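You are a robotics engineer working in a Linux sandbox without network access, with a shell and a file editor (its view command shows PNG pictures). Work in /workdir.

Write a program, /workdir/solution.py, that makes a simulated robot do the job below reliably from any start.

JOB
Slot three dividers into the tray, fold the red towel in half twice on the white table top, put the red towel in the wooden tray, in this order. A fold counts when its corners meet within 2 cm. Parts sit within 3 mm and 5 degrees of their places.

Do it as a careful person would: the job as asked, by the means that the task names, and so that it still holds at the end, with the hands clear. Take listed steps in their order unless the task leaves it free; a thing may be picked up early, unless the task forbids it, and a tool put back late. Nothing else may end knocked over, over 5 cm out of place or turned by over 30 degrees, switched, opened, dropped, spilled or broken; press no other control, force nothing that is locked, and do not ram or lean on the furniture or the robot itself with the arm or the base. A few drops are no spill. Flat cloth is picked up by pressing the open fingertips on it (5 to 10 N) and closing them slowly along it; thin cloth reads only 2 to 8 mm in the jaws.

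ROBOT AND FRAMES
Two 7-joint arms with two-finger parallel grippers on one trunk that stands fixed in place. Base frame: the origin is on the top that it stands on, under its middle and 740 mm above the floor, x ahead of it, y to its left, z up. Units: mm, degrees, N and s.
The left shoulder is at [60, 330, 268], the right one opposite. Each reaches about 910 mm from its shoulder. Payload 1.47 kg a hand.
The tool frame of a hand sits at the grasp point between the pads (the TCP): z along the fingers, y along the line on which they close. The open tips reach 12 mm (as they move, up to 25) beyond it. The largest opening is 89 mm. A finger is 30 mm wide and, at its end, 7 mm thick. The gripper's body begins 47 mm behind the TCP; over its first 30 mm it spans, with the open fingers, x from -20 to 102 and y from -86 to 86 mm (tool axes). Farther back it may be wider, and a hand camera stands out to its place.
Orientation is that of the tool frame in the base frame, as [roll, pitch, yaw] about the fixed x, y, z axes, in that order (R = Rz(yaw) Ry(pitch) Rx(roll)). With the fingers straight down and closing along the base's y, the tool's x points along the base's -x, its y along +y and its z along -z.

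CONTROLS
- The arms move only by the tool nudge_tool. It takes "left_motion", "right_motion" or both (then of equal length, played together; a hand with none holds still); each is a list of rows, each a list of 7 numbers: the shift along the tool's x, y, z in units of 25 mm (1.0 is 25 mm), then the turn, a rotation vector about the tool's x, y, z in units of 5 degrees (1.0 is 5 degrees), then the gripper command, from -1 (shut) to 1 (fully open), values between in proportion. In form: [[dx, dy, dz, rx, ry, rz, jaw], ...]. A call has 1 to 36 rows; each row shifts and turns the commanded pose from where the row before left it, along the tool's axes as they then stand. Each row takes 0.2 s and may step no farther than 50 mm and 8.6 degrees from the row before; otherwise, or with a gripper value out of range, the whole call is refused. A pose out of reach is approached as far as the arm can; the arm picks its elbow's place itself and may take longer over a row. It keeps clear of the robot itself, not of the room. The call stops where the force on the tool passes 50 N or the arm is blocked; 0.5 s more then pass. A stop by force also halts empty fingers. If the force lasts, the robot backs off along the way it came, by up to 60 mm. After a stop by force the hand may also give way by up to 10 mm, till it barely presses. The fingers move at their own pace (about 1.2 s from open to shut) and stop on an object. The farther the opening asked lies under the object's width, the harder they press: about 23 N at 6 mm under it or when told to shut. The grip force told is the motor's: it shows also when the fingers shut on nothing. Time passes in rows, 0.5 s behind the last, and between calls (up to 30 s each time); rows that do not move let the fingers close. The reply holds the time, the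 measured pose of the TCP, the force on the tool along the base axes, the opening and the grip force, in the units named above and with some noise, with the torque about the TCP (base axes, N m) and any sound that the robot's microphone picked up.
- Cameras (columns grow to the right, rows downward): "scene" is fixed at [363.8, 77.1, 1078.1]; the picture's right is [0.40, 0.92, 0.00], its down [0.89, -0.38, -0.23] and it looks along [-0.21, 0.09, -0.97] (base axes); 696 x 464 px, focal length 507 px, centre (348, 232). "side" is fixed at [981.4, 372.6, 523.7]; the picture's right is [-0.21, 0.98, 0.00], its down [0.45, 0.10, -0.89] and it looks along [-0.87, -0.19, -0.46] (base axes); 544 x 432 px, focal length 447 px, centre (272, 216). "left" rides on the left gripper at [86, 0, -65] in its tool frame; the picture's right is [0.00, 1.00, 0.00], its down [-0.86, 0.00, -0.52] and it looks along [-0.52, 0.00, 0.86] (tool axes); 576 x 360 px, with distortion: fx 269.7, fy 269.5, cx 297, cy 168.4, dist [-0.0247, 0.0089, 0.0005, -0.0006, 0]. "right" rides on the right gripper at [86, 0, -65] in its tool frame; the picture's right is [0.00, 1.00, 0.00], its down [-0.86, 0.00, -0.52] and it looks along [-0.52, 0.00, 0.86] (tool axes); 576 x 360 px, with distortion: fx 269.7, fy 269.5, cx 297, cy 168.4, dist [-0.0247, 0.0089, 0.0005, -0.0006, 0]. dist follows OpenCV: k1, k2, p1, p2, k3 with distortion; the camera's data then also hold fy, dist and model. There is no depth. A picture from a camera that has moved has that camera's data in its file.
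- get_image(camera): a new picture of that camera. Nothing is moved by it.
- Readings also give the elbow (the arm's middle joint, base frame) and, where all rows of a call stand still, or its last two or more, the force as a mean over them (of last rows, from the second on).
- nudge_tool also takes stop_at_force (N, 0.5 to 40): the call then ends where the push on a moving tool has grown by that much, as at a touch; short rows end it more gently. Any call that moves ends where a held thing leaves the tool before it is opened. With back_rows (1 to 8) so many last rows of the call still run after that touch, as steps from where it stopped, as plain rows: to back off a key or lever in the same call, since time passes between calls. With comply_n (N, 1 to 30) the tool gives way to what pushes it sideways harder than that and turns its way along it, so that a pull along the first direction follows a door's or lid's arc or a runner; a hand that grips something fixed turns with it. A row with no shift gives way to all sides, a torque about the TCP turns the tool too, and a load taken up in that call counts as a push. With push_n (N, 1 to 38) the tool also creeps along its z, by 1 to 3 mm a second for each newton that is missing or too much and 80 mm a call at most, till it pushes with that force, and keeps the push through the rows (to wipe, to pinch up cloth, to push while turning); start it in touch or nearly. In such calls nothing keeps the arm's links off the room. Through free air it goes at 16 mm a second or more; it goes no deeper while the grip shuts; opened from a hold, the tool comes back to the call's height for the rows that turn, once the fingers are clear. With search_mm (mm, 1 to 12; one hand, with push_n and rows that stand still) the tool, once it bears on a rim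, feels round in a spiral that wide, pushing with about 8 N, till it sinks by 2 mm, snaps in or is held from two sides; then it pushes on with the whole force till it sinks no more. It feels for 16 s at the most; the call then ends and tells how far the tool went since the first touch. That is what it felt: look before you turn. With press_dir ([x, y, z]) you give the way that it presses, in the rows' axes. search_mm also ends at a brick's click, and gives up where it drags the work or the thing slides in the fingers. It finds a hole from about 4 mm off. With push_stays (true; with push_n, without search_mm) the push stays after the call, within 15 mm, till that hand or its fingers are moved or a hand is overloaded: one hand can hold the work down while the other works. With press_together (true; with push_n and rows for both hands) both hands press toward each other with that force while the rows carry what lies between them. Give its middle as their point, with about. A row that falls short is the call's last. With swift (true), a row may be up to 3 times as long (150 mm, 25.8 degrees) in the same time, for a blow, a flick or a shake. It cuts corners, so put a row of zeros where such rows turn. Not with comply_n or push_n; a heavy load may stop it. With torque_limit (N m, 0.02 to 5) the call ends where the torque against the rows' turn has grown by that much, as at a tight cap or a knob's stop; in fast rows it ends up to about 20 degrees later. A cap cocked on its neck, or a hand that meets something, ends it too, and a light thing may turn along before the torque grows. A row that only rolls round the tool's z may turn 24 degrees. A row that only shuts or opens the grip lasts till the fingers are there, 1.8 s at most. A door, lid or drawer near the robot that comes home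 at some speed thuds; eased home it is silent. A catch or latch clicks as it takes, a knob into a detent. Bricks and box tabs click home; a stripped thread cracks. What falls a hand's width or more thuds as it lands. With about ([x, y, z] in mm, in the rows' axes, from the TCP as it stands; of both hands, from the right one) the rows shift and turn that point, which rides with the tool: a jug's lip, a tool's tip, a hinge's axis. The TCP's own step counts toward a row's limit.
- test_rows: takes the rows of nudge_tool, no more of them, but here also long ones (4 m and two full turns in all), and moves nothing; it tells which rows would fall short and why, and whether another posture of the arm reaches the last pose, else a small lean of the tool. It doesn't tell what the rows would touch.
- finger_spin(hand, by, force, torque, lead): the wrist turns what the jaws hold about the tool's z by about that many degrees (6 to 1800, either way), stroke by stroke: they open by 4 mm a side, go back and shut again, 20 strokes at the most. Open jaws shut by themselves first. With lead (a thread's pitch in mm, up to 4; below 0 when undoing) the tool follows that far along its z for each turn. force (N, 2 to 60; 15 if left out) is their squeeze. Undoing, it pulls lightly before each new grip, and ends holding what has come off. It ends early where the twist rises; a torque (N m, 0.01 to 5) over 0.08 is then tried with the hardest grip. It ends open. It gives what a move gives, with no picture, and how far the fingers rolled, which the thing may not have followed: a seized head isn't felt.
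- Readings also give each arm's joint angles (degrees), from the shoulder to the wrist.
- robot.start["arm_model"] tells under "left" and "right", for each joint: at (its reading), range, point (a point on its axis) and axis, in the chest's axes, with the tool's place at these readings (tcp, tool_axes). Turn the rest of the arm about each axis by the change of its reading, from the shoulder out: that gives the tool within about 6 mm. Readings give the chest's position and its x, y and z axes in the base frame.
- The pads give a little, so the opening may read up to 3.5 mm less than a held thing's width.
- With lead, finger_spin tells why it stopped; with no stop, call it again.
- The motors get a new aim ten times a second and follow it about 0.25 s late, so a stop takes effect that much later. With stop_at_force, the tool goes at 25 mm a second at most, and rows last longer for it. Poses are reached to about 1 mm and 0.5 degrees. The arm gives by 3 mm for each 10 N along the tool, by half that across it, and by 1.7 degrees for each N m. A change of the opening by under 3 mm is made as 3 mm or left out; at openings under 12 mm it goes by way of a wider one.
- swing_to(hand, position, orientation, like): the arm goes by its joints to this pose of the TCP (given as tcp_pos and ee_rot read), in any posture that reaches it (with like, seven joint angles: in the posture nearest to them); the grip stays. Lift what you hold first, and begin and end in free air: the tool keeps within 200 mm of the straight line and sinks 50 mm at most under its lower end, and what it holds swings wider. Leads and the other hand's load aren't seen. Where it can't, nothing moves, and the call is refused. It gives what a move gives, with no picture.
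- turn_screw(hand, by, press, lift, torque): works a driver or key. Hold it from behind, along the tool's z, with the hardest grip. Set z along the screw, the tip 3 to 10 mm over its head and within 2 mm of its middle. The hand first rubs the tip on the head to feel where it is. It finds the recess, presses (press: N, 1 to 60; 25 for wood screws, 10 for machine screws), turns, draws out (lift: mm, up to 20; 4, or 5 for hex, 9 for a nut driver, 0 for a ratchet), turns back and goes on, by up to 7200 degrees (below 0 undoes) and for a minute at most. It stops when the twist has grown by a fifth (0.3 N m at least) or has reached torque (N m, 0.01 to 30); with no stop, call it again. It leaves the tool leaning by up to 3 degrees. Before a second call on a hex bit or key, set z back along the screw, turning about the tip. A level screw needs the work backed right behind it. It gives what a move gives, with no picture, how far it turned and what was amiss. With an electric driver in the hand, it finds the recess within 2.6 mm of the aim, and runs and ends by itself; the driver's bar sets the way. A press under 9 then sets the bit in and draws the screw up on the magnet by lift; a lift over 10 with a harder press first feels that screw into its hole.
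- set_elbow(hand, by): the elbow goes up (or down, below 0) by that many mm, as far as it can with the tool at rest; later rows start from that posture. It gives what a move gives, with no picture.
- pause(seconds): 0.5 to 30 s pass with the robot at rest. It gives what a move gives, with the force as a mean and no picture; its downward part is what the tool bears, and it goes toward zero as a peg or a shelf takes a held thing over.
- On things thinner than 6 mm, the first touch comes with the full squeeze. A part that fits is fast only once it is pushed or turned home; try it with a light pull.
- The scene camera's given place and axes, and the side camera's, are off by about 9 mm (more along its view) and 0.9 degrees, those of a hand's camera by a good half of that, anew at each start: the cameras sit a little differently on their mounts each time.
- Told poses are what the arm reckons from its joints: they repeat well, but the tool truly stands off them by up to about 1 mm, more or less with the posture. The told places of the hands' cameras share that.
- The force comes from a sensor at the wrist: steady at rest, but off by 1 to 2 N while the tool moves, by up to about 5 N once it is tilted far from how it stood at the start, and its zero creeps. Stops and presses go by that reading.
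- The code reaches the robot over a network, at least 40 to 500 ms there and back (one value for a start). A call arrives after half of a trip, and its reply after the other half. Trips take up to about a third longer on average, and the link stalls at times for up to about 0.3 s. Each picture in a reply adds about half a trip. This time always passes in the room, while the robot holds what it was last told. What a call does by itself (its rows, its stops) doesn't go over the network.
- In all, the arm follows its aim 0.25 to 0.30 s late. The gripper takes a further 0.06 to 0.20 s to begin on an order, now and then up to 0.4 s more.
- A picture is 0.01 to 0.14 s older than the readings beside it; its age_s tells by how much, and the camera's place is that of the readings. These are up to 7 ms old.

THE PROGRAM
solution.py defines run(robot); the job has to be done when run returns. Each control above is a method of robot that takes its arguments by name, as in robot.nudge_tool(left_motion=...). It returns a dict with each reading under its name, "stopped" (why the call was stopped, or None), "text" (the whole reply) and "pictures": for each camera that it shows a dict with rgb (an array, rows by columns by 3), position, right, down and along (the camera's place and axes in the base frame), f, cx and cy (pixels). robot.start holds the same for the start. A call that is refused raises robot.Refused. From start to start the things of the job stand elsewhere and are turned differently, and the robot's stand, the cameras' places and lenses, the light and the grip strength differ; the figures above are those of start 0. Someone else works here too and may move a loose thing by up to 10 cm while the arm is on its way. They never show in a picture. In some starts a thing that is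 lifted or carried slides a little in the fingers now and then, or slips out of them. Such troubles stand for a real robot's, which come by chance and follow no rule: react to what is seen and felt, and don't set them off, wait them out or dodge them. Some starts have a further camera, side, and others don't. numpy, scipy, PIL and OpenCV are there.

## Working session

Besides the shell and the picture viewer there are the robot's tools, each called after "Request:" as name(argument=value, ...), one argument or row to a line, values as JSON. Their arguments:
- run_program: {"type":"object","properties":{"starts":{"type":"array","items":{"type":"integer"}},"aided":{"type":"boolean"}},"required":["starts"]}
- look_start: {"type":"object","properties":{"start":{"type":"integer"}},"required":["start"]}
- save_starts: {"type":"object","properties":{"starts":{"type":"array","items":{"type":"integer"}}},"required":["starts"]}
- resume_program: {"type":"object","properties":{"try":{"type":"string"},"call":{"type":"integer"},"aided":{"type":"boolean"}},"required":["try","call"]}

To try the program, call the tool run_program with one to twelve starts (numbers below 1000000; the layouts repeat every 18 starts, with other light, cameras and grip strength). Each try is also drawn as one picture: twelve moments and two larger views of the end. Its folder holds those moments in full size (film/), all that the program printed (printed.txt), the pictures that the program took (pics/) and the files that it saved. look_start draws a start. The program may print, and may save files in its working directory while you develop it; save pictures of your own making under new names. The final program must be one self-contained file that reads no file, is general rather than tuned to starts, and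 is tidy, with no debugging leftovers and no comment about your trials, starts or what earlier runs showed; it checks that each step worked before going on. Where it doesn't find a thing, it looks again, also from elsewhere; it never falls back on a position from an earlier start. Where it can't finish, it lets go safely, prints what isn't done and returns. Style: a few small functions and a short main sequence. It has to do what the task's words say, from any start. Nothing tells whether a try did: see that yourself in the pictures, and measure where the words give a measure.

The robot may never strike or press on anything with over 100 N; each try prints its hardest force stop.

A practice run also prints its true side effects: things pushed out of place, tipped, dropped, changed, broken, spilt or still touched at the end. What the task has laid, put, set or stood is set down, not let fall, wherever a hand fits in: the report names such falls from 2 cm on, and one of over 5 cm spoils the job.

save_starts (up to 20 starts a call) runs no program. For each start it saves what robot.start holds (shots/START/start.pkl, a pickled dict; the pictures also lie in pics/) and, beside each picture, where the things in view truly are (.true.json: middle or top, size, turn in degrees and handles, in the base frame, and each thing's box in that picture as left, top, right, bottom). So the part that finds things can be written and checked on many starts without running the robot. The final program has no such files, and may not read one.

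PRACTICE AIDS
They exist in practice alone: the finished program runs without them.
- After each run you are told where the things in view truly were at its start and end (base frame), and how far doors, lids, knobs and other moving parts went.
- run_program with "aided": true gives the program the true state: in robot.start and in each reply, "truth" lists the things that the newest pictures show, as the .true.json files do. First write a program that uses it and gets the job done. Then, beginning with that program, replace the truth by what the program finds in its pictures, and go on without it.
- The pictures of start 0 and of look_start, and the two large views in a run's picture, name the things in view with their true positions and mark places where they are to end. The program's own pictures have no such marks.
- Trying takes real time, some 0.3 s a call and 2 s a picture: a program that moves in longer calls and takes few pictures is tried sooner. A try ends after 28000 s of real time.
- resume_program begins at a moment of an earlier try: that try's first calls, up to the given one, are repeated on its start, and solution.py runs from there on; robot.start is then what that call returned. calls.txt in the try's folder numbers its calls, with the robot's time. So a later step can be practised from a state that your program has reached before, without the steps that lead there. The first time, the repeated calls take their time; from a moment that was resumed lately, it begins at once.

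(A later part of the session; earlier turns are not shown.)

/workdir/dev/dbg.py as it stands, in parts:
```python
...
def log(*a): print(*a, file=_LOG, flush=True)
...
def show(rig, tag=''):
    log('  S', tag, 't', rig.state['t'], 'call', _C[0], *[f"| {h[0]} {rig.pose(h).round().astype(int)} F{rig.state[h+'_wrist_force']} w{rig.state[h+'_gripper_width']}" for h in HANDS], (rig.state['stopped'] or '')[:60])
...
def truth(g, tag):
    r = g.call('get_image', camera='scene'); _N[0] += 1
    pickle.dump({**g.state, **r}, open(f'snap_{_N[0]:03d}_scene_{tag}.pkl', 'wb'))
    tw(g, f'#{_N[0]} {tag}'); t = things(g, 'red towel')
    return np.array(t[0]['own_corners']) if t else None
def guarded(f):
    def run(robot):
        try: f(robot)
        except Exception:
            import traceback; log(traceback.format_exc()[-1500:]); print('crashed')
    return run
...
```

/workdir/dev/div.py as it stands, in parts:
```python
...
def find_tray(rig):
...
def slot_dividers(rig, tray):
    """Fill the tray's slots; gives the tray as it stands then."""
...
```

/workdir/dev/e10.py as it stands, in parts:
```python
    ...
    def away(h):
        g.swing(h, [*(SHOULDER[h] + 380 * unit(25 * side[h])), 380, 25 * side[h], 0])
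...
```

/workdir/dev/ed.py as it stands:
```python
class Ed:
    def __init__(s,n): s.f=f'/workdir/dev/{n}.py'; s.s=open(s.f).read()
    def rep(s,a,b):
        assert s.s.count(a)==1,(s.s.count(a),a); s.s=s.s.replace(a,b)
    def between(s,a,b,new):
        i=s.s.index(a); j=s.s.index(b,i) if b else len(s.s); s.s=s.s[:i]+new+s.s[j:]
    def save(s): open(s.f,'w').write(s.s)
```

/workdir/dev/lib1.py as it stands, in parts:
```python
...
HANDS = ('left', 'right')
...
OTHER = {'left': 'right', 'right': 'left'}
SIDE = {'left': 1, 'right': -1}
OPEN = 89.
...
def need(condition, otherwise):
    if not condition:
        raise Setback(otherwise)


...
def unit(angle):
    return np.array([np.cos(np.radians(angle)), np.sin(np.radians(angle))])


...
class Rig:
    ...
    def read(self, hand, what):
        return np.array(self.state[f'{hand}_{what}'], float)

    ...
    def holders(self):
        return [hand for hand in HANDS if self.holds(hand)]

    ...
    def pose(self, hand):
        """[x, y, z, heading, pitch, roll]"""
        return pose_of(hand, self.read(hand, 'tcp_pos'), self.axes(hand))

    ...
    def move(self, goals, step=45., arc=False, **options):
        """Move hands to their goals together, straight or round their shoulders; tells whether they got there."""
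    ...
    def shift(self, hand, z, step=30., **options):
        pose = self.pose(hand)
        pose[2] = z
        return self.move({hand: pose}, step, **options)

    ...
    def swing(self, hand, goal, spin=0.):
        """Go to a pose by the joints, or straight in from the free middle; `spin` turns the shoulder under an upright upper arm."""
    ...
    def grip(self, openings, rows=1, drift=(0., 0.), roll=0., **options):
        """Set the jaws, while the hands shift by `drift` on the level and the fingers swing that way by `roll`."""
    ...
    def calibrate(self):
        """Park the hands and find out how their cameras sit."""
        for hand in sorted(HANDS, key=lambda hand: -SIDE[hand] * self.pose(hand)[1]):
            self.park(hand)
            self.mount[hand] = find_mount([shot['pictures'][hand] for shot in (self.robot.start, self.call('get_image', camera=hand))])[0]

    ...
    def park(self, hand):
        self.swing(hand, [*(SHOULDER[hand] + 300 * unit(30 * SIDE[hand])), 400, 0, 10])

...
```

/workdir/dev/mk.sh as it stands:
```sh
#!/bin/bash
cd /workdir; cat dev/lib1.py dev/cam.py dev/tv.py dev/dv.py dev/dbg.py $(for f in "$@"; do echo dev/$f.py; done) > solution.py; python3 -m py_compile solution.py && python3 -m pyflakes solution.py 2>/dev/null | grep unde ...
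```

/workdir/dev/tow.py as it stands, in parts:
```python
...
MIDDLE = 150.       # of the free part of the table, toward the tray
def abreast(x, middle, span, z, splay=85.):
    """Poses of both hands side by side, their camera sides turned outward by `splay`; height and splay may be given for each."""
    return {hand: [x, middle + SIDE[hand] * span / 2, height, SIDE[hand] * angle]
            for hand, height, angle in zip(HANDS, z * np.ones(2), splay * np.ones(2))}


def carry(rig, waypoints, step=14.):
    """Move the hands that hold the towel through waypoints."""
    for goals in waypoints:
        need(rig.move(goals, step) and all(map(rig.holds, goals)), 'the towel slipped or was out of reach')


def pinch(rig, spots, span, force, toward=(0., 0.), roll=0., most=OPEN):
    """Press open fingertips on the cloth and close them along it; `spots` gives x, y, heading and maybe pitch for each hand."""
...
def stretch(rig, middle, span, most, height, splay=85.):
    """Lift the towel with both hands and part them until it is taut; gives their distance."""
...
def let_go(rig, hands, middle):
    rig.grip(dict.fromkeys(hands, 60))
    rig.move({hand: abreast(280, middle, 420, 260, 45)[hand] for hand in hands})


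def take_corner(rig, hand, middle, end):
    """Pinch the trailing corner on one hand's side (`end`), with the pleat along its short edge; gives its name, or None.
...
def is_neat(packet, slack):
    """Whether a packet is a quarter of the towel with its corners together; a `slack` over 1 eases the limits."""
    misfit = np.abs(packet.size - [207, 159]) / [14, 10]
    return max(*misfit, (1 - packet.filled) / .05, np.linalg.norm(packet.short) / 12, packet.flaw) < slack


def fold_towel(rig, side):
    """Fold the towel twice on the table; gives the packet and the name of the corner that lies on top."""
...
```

View /workdir/view/a.png

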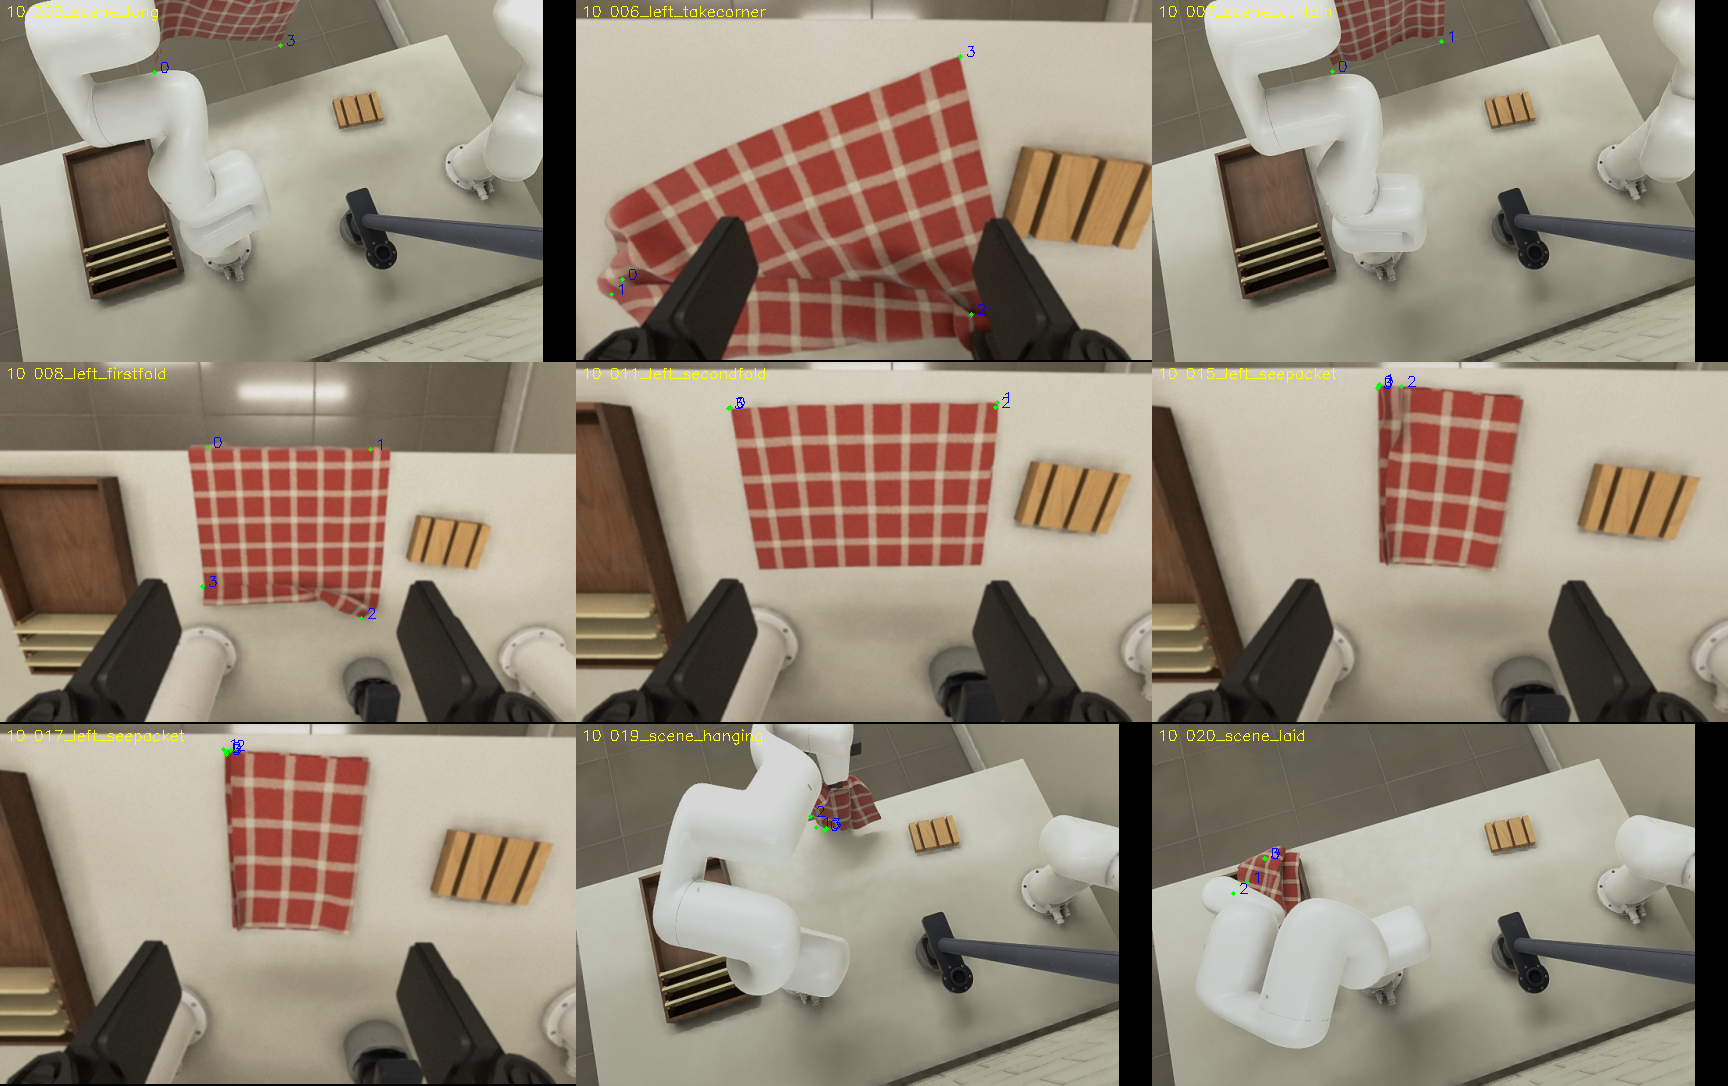

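```bash
cd /workdir/runs; for d in $(grep -l "hanging" */log.txt | xargs -n1 dirname); do echo "== $d: $(grep -h "folded towel was not caught" $d/solution.py | cut -c1-140) | $(grep -h "spot = " $d/solution.py | grep -i "size\|centre" | cut -c1-100)"; grep -B3 -A3 "hanging" $d/log.txt | grep -E "closed|again|pinched|hanging|laid|stow|packet" | sed -e 's/F\[[^]]*\]//g; s/  */ /g; s/, /,/g; s/| [lr] \[ *320.-*480.400[^w]*w[0-9.]*//' | cut -c1-170; done 2>&1 | tail -90
```

```text
== 059_start8:     need(pinch(rig, {hand: [*spot, heading]}, 72, 5), 'the folded towel was not caught') |     spot = centre - (size[1] / 2 - 28) * unit(heading + 90 * side)
 T #21 stowtowel t 562.3 call 147 ([[384,242,1],[373,265,1],[359,269,1],[381,246,5]],0.29,16.0,'spread',36)
packet [314.9 145.5] 28.13380241394043 [211.6 174.1]
 S pinched t 574.7 call 153 | l [342 95 46 29 0 0] w5.9  
 T #22 hanging t 584.9 call 157 ([[365,483,55],[355,498,73],[353,498,50],[353,495,67]],0.1,232.0,'spread',25)
 T #23 laid t 595.6 call 163 ([[314,475,28],[255,519,12],[293,492,13],[287,512,29]],0.18,57.0,'spread',75)
== 084_start12:     need(pinch(rig, {hand: [*spot, heading + 90 * side]}, 64, 7, unit(heading), 3), 'the folded towel was not caught') |     spot = centre - (size[0] / 2 - 27) * unit(heading)
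packet [ 307.8 -128.3] -1.7534103393554688 [210.6 157. ] 0.9827185477813243
 S closed t 580.7 call 258  | r [ 260 -126 28 -92 0 -1] w8.1 
 S pinched t 582.3 call 259  | r [ 260 -126 45 -92 0 0] w7.8 
 T #43 hanging t 588.5 call 262 ([[379,-214,79],[353,-186,62],[353,-209,67],[380,-211,75]],0.07,277.0,'spread',41)
== 085_start8:     need(pinch(rig, {hand: [*spot, heading + 90 * side]}, 64, 7, unit(heading), 3), 'the folded towel was not caught')
    need(pinch(rig, {hand: [*spot, heading - 90 * side * end]}, span, 7, way, 3), 'the folded towel was not caught') |     spot = centre - (size[0] / 2 - 27) * unit(heading)
    spot = centre + quadrant(heading) @ [end * (size[0] / 2 - inset), off * side]
 S closed t 409.4 call 16 | l [276 134 28 93 0 1] w5.9  
 S pinched t 410.7 call 17 | l [275 135 45 93 0 0] w5.9  
 T #3 pinched t 410.7 call 18 ([[431,222,13],[437,214,1],[433,224,1],[429,197,24]],0.24,46.0,'spread',35)
 T #4 hanging t 416.6 call 21 ([[399,187,67],[395,161,1],[386,160,1],[397,171,75]],0.1,252.0,'spread',75)
 T #6 laid t 431.8 call 29 ([[369,623,7],[463,519,-2],[462,501,-8],[363,613,25]],0.26,58.0,'spread',154)
 T #7 seepacket t 439.3 call 34 ([[369,623,7],[464,517,-3],[462,500,-9],[363,613,25]],0.27,58.0,'spread',155)
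== 086_start8:     need(pinch(rig, {hand: [*spot, heading + 90 * side]}, 64, 7, unit(heading), 3), 'the folded towel was not caught')
    need(pinch(rig, {hand: [*spot, heading - 90 * side * end]}, span, 7, way, 3), 'the folded towel was not caught') |     spot = centre - (size[0] / 2 - 27) * unit(heading)
    spot = centre + quadrant(heading) @ [end * (size[0] / 2 - inset), off * side]
 S closed t 410.1 call 16 | l [374 139 29 -87 0 1] w16.5  
 S pinched t 411.4 call 17 | l [371 141 44 -87 0 0] w16.5  
 T #3 pinched t 411.4 call 18 ([[393,215,23],[382,205,12],[384,217,7],[394,203,40]],0.22,47.0,'spread',37)
 T #4 hanging t 416.6 call 21 ([[291,211,238],[280,201,227],[346,74,77],[292,199,255]],0.12,261.0,'spread',224)
 T #6 laid t 434.7 call 29 ([[198,473,29],[193,487,17],[342,590,7],[197,484,46]],0.2,53.0,'spread',186)
 T #7 seepacket t 441.5 call 34 ([[185,470,7],[163,480,7],[342,590,7],[168,488,22]],0.23,39.0,'spread',210)
== 090_start8:     need(pinch(rig, {hand: [*spot, heading + 90 * side]}, 64, 7, unit(heading), 3), 'the folded towel was not caught') |     spot = centre - (size[0] / 2 - 27) * unit(heading)
    u = unit(heading); spot = centre - (size[0] / 2 + out - span / 2) * u + off * side * unit(headin
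 S closed t 395.5 call 8 | l [278 124 28 88 0 0] w9.2  
 S pinched t 396.8 call 9 | l [277 126 44 88 0 0] w8.7  
 T #2 hanging t 401.7 call 12 ([[428,201,86],[402,199,80],[400,203,73],[431,160,89]],0.07,246.0,'spread',55)
 T #3 laid t 416.1 call 19 ([[377,632,19],[379,630,9],[379,634,7],[375,592,29]],0.21,48.0,'spread',47)
 T #4 seepacket t 423.2 call 24 ([[378,632,19],[379,630,9],[379,634,7],[375,593,30]],0.22,44.0,'spread',47)
packet [288.6 549.6] -0.00083160400390625 [181.7 166.7] 0.9690343184707328
== 091_start8:     need(pinch(rig, {hand: [*spot, heading + 90 * side]}, 64, 7, unit(heading), 3), 'the folded towel was not caught') |     spot = centre - (size[0] / 2 - 27) * unit(heading)
    u = unit(heading); spot = centre - (size[0] / 2 + out - span / 2) * u + off * side * unit(headin
 S closed t 395.6 call 8 | l [268 125 28 88 0 -4] w8.7  
 S pinched t 396.8 call 9 | l [268 126 44 88 0 0] w8.4  
 T #2 hanging t 401.8 call 12 ([[408,198,66],[380,194,59],[379,190,52],[415,156,73]],0.07,246.0,'spread',53)
 T #3 laid t 416.4 call 19 ([[381,633,18],[383,629,7],[385,626,7],[378,593,30]],0.22,48.0,'spread',43)
 T #4 seepacket t 423.5 call 24 ([[381,633,18],[383,629,7],[385,626,7],[378,593,30]],0.24,37.0,'spread',43)
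packet [283. 549.8] -0.3310546875 [199.7 167.8] 0.9621411516247393
== 092_start8:     need(pinch(rig, {hand: [*spot, heading + 90 * side]}, 64, 7, unit(heading), 3), 'the folded towel was not caught') |     spot = centre - (size[0] / 2 - 27) * unit(heading)
    u = unit(heading); spot = centre - (size[0] / 2 + out - span / 2) * u + off * side * unit(headin
 S closed t 395.4 call 8 | l [278 144 30 89 0 0] w13.7  
 S pinched t 397.3 call 9 | l [277 146 44 89 1 0] w8.7  
 T #2 hanging t 402.4 call 12 ([[427,210,91],[399,209,82],[396,214,76],[429,170,96]],0.08,250.0,'spread',58)
 T #3 laid t 417.1 call 19 ([[371,641,19],[377,637,9],[379,642,7],[370,604,30]],0.21,48.0,'spread',45)
 T #4 seepacket t 424.4 call 24 ([[370,641,20],[377,637,9],[378,642,7],[369,605,30]],0.22,45.0,'spread',44)
packet [288.6 553.9] 3.115771770477295 [184.2 165.6] 0.9505307769182807
== 095_start10:     need(pinch(rig, {hand: [*spot, heading + 90 * side]}, 56, 10, onward), 'the folded towel was not caught') | 
 S closed t 547.5 call 166 | l [260 121 29 89 0 0] w8.0  
 S pinched t 548.8 call 167 | l [260 122 44 89 0 0] w7.2  
 T #23 hanging t 554.6 call 170 ([[385,107,1],[385,55,168],[395,172,50],[395,114,2]],0.12,251.0,'spread',176)
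 T #24 laid t 571.1 call 178 ([[458,509,-7],[293,487,41],[394,647,8],[461,539,-10]],0.29,61.0,'spread',192)
 T #25 seepacket t 579.7 call 183 ([[459,512,-9],[297,487,41],[394,647,8],[463,541,-11]],0.3,60.0,'spread',189)
packet [322.5 540.8] 13.473108291625977 [221.6 223.4] 0.8056544234231878
== 107_start10:     need(pinch(rig, {hand: [*spot, heading + 90 * side]}, 56, 10, onward), 'the folded towel was not caught') |     spot = packet.centre - (packet.size[0] / 2 - 38) * onward
 S closed t 531.5 call 146 | l [286 134 29 88 0 0] w3.2  
 S pinched t 532.8 call 147 | l [286 135 44 88 0 0] w3.2  
 T #19 hanging t 537.7 call 150 ([[423,157,2],[410,182,55],[430,189,82],[427,152,1]],0.1,244.0,'spread',89)
 T #20 laid t 553.8 call 158 ([[462,532,-11],[401,589,8],[378,628,14],[458,532,1]],0.27,67.0,'spread',129)
 T #21 seepacket t 562.3 call 163 ([[464,532,-12],[401,599,8],[376,632,15],[459,532,0]],0.28,65.0,'spread',135)
packet [324.5 534.9] 3.2246217727661133 [239.4 190.5] 0.7808242325585091 [440.7 607.2] [ 1.2 24.2] 2.1548081939034476
```

```bash
cd /workdir/runs; nproc; for d in $(ls -d 0[6-9]* 1*); do echo $d $(stat -c %y $d/solution.py | cut -c12-19) $(stat -c %y $d/film.png 2>/dev/null| cut -c12-19) $(tail -1 $d/calls.txt | cut -d' ' -f1-2) $(head -1 $d/log.txt | cut -c1-30); done; head -5 107_start10/calls.txt; sed -n 128,136p 107_start10/calls.txt
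```

```text
2
060_start8 00:50:56 00:00:00 172 321.5 VARIANT 0
061_start8 00:51:32 00:00:00 173 322.7 VARIANT 1
062_start8 00:52:10 00:00:00 173 321.6 VARIANT 2
063_start8 00:53:00 00:00:00 200 385.2 VARIANT 0
064_start8 00:59:04 00:00:00 183 349.7 pressed ('left', array([-140.,
065_start8 01:06:13 00:00:00 175 329.4 T #1 start t 315.0 call 1 ([
066_start8 01:08:05 00:00:00 207 373.9 S pinched t 335.8 call 8 | l
067_start8 01:14:05 00:00:00 207 381.0 S pinched t 340.1 call 8 | l
068_start8 01:20:22 00:00:00 226 422.9 S pinched t 383.8 call 6 | l
069_start8 01:38:21 00:00:00 201 372.9 S pinched t 340.0 call 8 | l
070_start8 01:43:41 00:00:00 243 428.8 T #1 secondfold t 317.4 call
071_start8 01:52:44 00:00:00 246 425.4 T #1 secondfold t 317.4 call
072_start8 02:08:39 00:00:00 238 421.9 T #1 secondfold t 317.4 call
073_start8 02:17:22 00:00:00 231 417.5 T #1 flat t 315.0 call 1 ([[
074_start8 02:25:14 00:00:00 231 410.8 T #1 secondfold t 317.4 call
075_start8 02:33:27 00:00:00 203 356.7 T #1 secondfold t 318.1 call
076_start8 02:38:21 00:00:00 207 381.5 T #1 secondfold t 317.4 call
077_start8 02:47:00 00:00:00 235 424.7 T #1 sideview t 387.4 call 3
078_start8 02:57:22 00:00:00 256 460.6 S down t 388.6 call 4 | l [3
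079_start8 03:03:06 00:00:00 199 364.4 VARIANT 0
080_start8 03:09:03 00:00:00 241 428.3 T #1 mid t 390.2 call 6 ([[4
081_start8 03:18:25 00:00:00 243 431.6 T #1 end t 391.6 call 6 ([[4
082_start8 03:24:31 00:00:00 196 353.0 VARIANT 0
083_start8 03:36:01 00:00:00 244 430.9 T #1 lifted t 393.1 call 7 (
084_start12 03:49:08 00:00:00 275 623.0 P 1 findtray call 6
085_start8 04:16:17 00:00:00 241 439.4 VARIANT 0
086_start8 04:19:46 00:00:00 241 441.6 VARIANT 1
087_start8 04:24:41 00:00:00 227 407.3 VARIANT 0
088_start8 04:26:43 00:00:00 227 409.7 VARIANT 1
089_start8 04:29:37 00:00:00 227 407.3 VARIANT 2
090_start8 04:32:12 00:00:00 231 423.3 VARIANT 0
091_start8 04:35:21 00:00:00 231 423.6 VARIANT 1
092_start8 04:38:42 00:00:00 231 424.5 VARIANT 2
093_start0 04:44:26 00:00:00 291 532.9 P 1 findtray call 7
094_start10 05:15:24 00:00:00 270 478.9 P 1 findtray call 7
095_start10 05:42:35 00:00:00 315 579.8 RESUMED
096_start10 06:04:10 00:00:00 281 509.2 RESUMED
097_start10 06:19:01 00:00:00 263 479.1 RESUMED
098_start10 06:21:35 00:00:00 287 517.4 RESUMED
099_start10 06:27:48 00:00:00 284 512.0 RESUMED
100_start10 06:35:24 00:00:00 259 470.5 RESUMED
101_start10 06:38:17 00:00:00 260 471.5 RESUMED
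102_start10 06:40:14 00:00:00 260 471.1 RESUMED
103_start10 06:42:17 00:00:00 259 471.3 RESUMED
104_start17 06:46:49 00:00:00 738 1386.5 P 1 findtray call 7
105_start10 07:48:27 00:00:00 173 294.6 RESUMED
106_start10 07:56:29 00:00:00 176 316.6 RESUMED
107_start10 08:08:58 00:00:00 295 562.4 RESUMED
1 4.6 s swing_to
2 4.7 s get_image
3 7.5 s swing_to
4 9.3 s swing_to
5 9.4 s get_image
128 218.7 s get_image
129 220.5 s nudge_tool
130 222.0 s nudge_tool
131 224.3 s nudge_tool
132 225.4 s nudge_tool
133 230.7 s nudge_tool
134 234.0 s nudge_tool
135 237.9 s nudge_tool
136 239.4 s nudge_tool
```

```bash
cd /workdir/runs; for d in $(ls -d 0[0-5]*); do echo $d $(stat -c %y $d/solution.py | cut -c12-19) $(stat -c %y $d/log.txt 2>/dev/null| cut -c12-19) $(tail -1 $d/calls.txt | cut -d' ' -f1-2); done | column -c 200; for d in 084* 093* 094* 095* 096* 104*; do echo $d; ls -l --time-style=+%T $d/snap* | awk '{print $6,$7}' | sed 's/.*\/snap_//;s/.pkl//' >/dev/null; ls -l --time-style=+%T $d/snap* | awk '{print $6}' | sed -n '1p;$p' | xargs; done
```

```text
084_start12
03:49:22 04:07:51
093_start0
04:44:43 05:07:19
094_start10
05:15:39 05:33:33
095_start10
05:47:06 05:59:16
096_start10
06:13:23 06:16:15
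104_start17
06:46:59 07:40:06bash: column: command not found
```

```bash
cd /workdir/runs; for d in $(ls -d 0[0-5]*); do echo $d $(stat -c %y $d/solution.py | cut -c12-19) $(stat -c %y $d/log.txt 2>/dev/null| cut -c12-19) $(tail -1 $d/calls.txt | cut -d' ' -f2); done | paste - - - 
```

```text
002_start0 16:44:46 14.3	003_start7 16:47:47 25.7	004_start12 16:50:49 65.6
004_start5 16:50:52 57.8	004_start7 16:50:50 56.9	005_start3 16:54:43 16:55:05 21.7
006_start0 16:57:34 16:57:50 20.0	006_start1 16:57:31 16:57:45 18.7	006_start10 16:57:12 16:57:27 18.2
006_start13 16:57:09 16:57:26 20.3	006_start16 16:57:09 16:57:28 20.6	006_start17 16:57:06 16:57:29 20.4
006_start2 16:57:34 16:57:49 19.0	006_start3 16:57:31 16:57:45 19.1	006_start4 16:57:08 16:57:27 19.5
006_start6 16:57:33 16:57:51 21.2	006_start8 16:57:31 16:57:45 20.1	006_start9 16:57:13 16:57:37 22.8
007_start0 17:01:06 17:02:40 104.4	007_start1 17:01:30 17:02:54 92.7	007_start13 17:01:04 17:02:40 103.1
007_start14 17:01:08 17:02:31 93.7	007_start16 17:01:05 17:02:51 108.5	007_start17 17:01:30 17:02:40 76.7
007_start2 17:01:28 17:02:52 90.7	007_start3 17:01:03 17:02:54 107.8	007_start7 17:01:02 17:02:44 98.8
007_start8 17:01:32 17:02:28 65.8	008_start14 17:06:45 17:07:11 33.5	009_start14 17:08:04 17:08:19 23.0
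010_start1 17:12:17 17:12:23 12.6	010_start12 17:12:18 17:15:45 160.8	010_start13 17:12:17 17:17:02 144.9
010_start17 17:12:17 17:16:12 142.1	010_start4 17:12:18 17:16:15 137.2	010_start6 17:12:17 17:16:37 139.7
011_start4 17:20:36 17:22:44 80.0	012_start1 17:26:15 17:30:42 141.7	012_start12 17:26:16 17:31:22 177.2
012_start13 17:26:16 17:26:50 36.8	012_start16 17:26:30 17:29:45 109.0	012_start3 17:26:16 17:30:50 155.5
012_start4 17:26:16 17:28:00 67.5	012_start6 17:26:31 17:30:09 110.0	012_start9 17:26:20 17:27:58 77.9
013_start16 17:34:41 17:39:23 154.4	014_start16 17:40:20 17:41:35 129.6	015_start16 17:42:16 17:44:50 161.8
016_start16 17:46:22 17:48:26 231.5	017_start16 17:50:17 17:51:27 164.3	018_start16 18:01:00 18:02:33 232.8
019_start0 18:18:52 18:19:54 39.4	019_start1 18:18:52 18:19:46 46.8	019_start12 18:18:52 18:19:49 51.6
019_start16 18:18:51 18:19:55 41.6	019_start3 18:19:06 18:19:55 40.3	019_start4 18:18:51 18:29:51 334.9
019_start6 18:18:52 18:20:21 60.9	019_start9 18:19:08 18:20:00 43.7	020_start16 18:40:31 18:43:42 296.6
021_start16 18:44:35 18:46:52 290.8	022_start16 18:48:08 18:51:44 340.5	023_start16 18:53:27 18:55:42 378.1
024_start16 18:59:39 19:03:50 398.8	025_start0 19:09:40 19:34:46 508.9	025_start1 19:09:37 19:31:06 476.2
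025_start12 19:09:40 19:22:04 303.1	025_start16 19:09:55 19:24:07 401.2	025_start3 19:09:38 19:26:05 454.5
025_start4 19:09:38 19:23:35 414.0	025_start6 19:09:39 19:25:12 424.3	025_start9 19:09:54 19:24:30 399.7
026_start0 19:39:13 19:40:46 68.6	026_start1 19:39:12 19:40:28 55.6	026_start4 19:39:12 19:40:47 61.8
026_start9 19:39:12 19:40:48 70.4	027_start0 19:43:31 19:48:10 141.5	027_start1 19:43:30 19:47:29 120.5
027_start3 19:43:31 19:47:32 119.4	027_start4 19:43:30 19:47:38 121.8	027_start6 19:43:31 19:47:31 125.6
027_start9 19:43:31 19:47:31 130.0	028_start0 19:52:06 19:57:08 171.8	029_start0 19:58:44 19:59:58 174.4
030_start0 20:01:02 20:02:44 196.9	031_start0 20:03:14 20:05:06 195.6	032_start0 20:05:35 20:07:25 195.6
033_start10 20:10:13 20:20:39 250.2	033_start12 20:10:13 20:21:30 308.1	033_start2 20:10:13 20:21:02 261.3
033_start5 20:10:12 20:16:35 162.3	033_start8 20:10:13 20:20:26 255.9	033_start9 20:10:14 20:21:45 308.2
034_start8 20:25:19 20:34:49 265.3	035_start8 20:37:42 20:47:24 254.0	036_start12 20:47:55 20:59:25 311.4
037_start0 21:02:28 21:22:54 456.1	037_start1 21:02:49 21:18:16 340.7	037_start13 21:02:27 21:25:35 536.2
037_start2 21:02:26 21:26:55 591.0	037_start3 21:02:26 21:23:01 474.6	037_start5 21:02:27 21:22:48 450.5
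037_start7 21:02:46 21:23:54 506.9	037_start8 21:02:27 21:28:32 580.7	038_start8 21:31:01 21:32:10 259.7
039_start10 21:32:44 21:39:27 182.4	040_start8 21:44:07 21:47:08 315.0	041_start8 21:50:45 21:56:21 376.1
042_start8 21:58:49 22:01:34 379.9	043_start8 22:04:17 22:10:16 430.4	044_start8 22:10:48 22:13:21 372.3
045_start8 22:13:53 22:16:16 369.4	046_start8 22:16:50 22:19:12 370.3	047_start8 22:22:12 22:24:31 387.4
048_start8 22:26:58 22:30:13 458.4	049_start8 22:30:41 22:33:47 453.7	050_start8 22:37:25 22:40:19 378.4
051_start8 22:40:52 22:43:15 370.2	052_start8 22:44:44 22:46:12 429.3	053_start11 22:52:35 23:18:05 727.2
053_start12 22:52:34 23:26:35 1035.7	053_start17 22:52:36 23:33:35 1185.2	053_start3 22:52:36 23:08:13 461.1
054_start0 23:50:48 23:54:39 243.4	054_start14 23:50:48 23:57:11 387.0	055_start13 00:01:53 00:03:58 146.1
055_start14 00:01:52 00:07:58 489.4	055_start3 00:01:53 00:03:58 147.1	055_start6 00:01:53 00:04:24 184.1
055_start7 00:01:52 00:05:10 227.0	055_start8 00:01:53 00:06:49 282.3	056_start14 00:14:33 00:15:35 82.8
057_start8 00:17:33 00:20:50 213.6	058_start14 00:23:52 00:30:53 384.3	058_start6 00:23:51 00:26:06 159.4
058_start7 00:23:50 00:26:00 150.2	058_start8 00:23:53 00:27:08 214.3	059_start8 00:33:59 00:45:31 664.3
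```

```bash
cd /workdir/dev; python3 - <<'E'
from ed import Ed
e=Ed('tow')
e.between('def pinch','    for _ in range(3):\n        jammed','''def pinch(rig, spots, span, force, toward=(0., 0.), roll=0., least=0., most=OPEN):
    """Press open fingertips on the cloth and close them along it; `spots` gives x, y, heading and maybe pitch for each hand.

    With `toward`, one finger stands and the other strokes that way. It strokes again for the lower layers while the bite
    is thinner than `least`, and eases a bite that is thicker than `most`.
    """
    def at(z):
        return {hand: np.r_[spot[:2], z, np.r_[spot[2:], 0][:2], roll * np.dot(toward, unit(spot[2] + 90))] for hand, spot in spots.items()}

    for hand in spots:
        rig.jaw[hand] = span
        rig.swing(hand, at(120)[hand])
    need(rig.move(at(48), 25), 'the hand did not reach the towel')
    stroke = np.multiply(toward, span / 2 - 2)
    for again in range(3):
        if again:
            roll += 1.5
            rig.move({hand: rig.pose(hand) + [0, 0, 6, 0, 0, 0] for hand in spots})
            rig.grip(dict.fromkeys(spots, span), 6, -stroke)
        rig.move(at(8), 4, stop_at_force=4)
        rig.grip(dict.fromkeys(spots, span), 4, push_n=force)
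        if rig.grip(dict.fromkeys(spots, 0), 13, stroke, 1.3 * roll, push_n=force):
            rig.grip(dict.fromkeys(spots, 0), 3, push_n=force)
        show(rig, 'closed') #D
        if not least or min(rig.read(hand, 'gripper_width') for hand in spots) > least:
            break
''')
e.rep("44, 7, (0, side), 3.5, 7.5)","44, 7, (0, side), 3.5, most=7.5)")
e.rep("56, 10, onward), 'the folded","56, 10, onward, least=7.6), 'the folded")
e.rep("((40, 7, 1.4), (46, 9, 1.7), (52, 10, 1.7))","((44, 8, 1.4), (48, 9, 1.7), (52, 10, 1.7))")
e.between("        rise = 170","        if name is not None and name % 2","""        name = take_short_edge(rig, first, MIDDLE * side)
""")
e.rep("return {second: name, first: name ^ 1}, first","return {second: name, first: name ^ 1}, first")
e.rep("def take_edge(rig, side):",'''def take_short_edge(rig, first, middle):
    """With a long edge held, draw the corner under one hand onto the table and take it with the other; gives its name, or None."""
    second = OTHER[first]
    rise = 170 * (np.array(HANDS) == second)
    carry(rig, [abreast(300, middle, 320, 200)], 25)
    span = np.sqrt(stretch(rig, middle, 346, 420, 400) ** 2 - 170 ** 2)
    carry(rig, [abreast(545, middle, span, 320 + rise)], 20)
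    carry(rig, [abreast(x, middle, span, z) for x, z in ((300, 180 + rise), (195, 85 + rise), (195, 85))], 18)
    let_go(rig, [second], middle)
    return take_corner(rig, second, middle, first)


def take_edge(rig, side):''')
e.save()
e=Ed('tv')
e.rep("-15 < (tip[1] - middle) * side < 170","-15 < (tip[1] - middle) * side < 200")
e.save()
E
cat > main.py <<'E'


# ---------------------------------------------------------------- the job
def fold_and_stow(rig, tray):
    """Fold the towel and put it in the tray, from the beginning again as long as a check fails."""
    side, reason = int(np.sign(tray.middle[1])), None
    for slack in (1, 1.1, 1.2, 1.35, 1.5, 1.7, 2, 2.5):
        log('ATTEMPT', slack, rig.state['t'], _C[0]) #D
        try:
            packet, top = fold_towel(rig, side)
            log('FOLDED', is_neat(packet, slack), rig.state['t'], _C[0]) #D
            need(is_neat(packet, slack), 'its corners did not meet')
            tray = slot_dividers(rig, tray)
            packet = stow_towel(rig, tray, packet, top)
            log('STOWED', is_neat(packet, 1.3 * slack), rig.state['t'], _C[0]) #D
            need(is_neat(packet, 1.3 * slack) and np.linalg.norm(packet.centre - compartment(tray)) < 25, 'it did not stay folded in the tray')
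            return
        except Setback as setback:
            log('SETBACK', setback, rig.state['t'], _C[0]); truth(rig, 'setback') #D
            reason = setback
    raise reason


def finish(rig):
    """Lower what is still held to the table, let go and take the hands away."""
    with suppress(Setback):
        rig.move({hand: [330, 130 * SIDE[hand], 200, 0] for hand in rig.holders()}, 25) if rig.holders() else None
    for hand in rig.holders():
        with suppress(Setback):
            rig.shift(hand, 35, 5, stop_at_force=6)
            rig.grip({hand: 60})
    for hand in HANDS:
        with suppress(Setback):
            rig.shift(hand, max(200, rig.pose(hand)[2]))
            rig.park(hand)


def run(robot):
    rig, to_do = Rig(robot), 'slotting the dividers, folding the towel and putting it in the tray'
    rig.truth = robot.start.get('truth', []) #D
    try:
        rig.calibrate()
        tray = slot_dividers(rig, find_tray(rig))
        log('DIVIDERS', rig.state['t'], _C[0]) #D
        to_do = 'folding the towel and putting it in the tray'
        fold_and_stow(rig, tray)
    except Setback as setback:
        print(f'Not done: {to_do} ({setback}).')
    finish(rig)
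E
cat > cap.py <<'E'
class Late(Exception): pass
_take_up, _take_lowest = take_up, take_lowest
def take_up(rig, side):
    if rig.state['t'] > CAP: raise Late()
    _take_up(rig, side)
def take_lowest(rig, *a):
    if rig.state['t'] > CAP + 60: raise Late()
    return _take_lowest(rig, *a)
CAP = 450
run = guarded(run)
E
python3 - <<'E'
from ed import Ed
e=Ed('tow')
e.rep("def stow_towel(",'''def compartment(tray):
    """The middle of the tray's free part."""
    return tray.middle - 52 * unit(tray.heading)


def stow_towel(''')
e.rep("HANDS[::side][0], tray.middle - 52 * unit(tray.heading), heading_near","HANDS[::side][0], compartment(tray), heading_near")
e.save()
e=Ed('lib1'); e.rep("from functools","from contextlib import suppress\nfrom functools"); e.save()
e=Ed('main'); e.rep('''    with suppress(Setback):
        rig.move({hand: [330, 130 * SIDE[hand], 200, 0] for hand in rig.holders()}, 25) if rig.holders() else None
''','''    if rig.holders():
        with suppress(Setback):
            rig.move({hand: [330, 130 * SIDE[hand], 200, 0] for hand in rig.holders()}, 25)
'''); e.save()
E
sed -n '/^def take_edge/,/^def lay_out/p' tow.py; cd ..; dev/mk.sh div tow main cap; ls shots
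```

```text
def take_edge(rig, side):
    """Get the ends of a short edge into the hands; gives the name of each hand's corner and the hand that took its corner first.

    A tip taken in the air is twisted, so each hand swaps it for a corner that trails flat as the towel is drawn onto the table.
    The far hand is to hold an even corner: those stick out a little and stay flat, as the second fold needs it.
    """
    (near, far), middle = HANDS[::side], 140 * side
    for _ in range(5):
        take_up(rig, side)
        span = take_diagonal(rig, side)
        carry(rig, [abreast(350, middle, span - 34, 400)], 25)
        carry(rig, [abreast(x, middle, span, z) for x, z in ((545, 305), (300, 172), (260, 130))], 18)
        seen = min((trailing_corner(rig.picture(hand), middle, SIDE[hand]) for hand in HANDS), key=lambda corner: corner.flaw)
        log('prelook', seen) #D
        first, second = (near, far) if seen.name % 2 else (far, near)
        carry(rig, [abreast(195, middle, span, 75)], 18)
        let_go(rig, [first], middle)
        if take_corner(rig, first, middle, first) is None:
            continue
        name = take_short_edge(rig, first, MIDDLE * side)
        if name is not None and name % 2 == (second == near):
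            return {second: name, first: name ^ 1}, first
    raise Setback('a short edge was not caught')


def lay_out(rig, middle, first):
0
1
10
11
12
13
14
15
16
17
2
3
4
5
6
7
8
9
```

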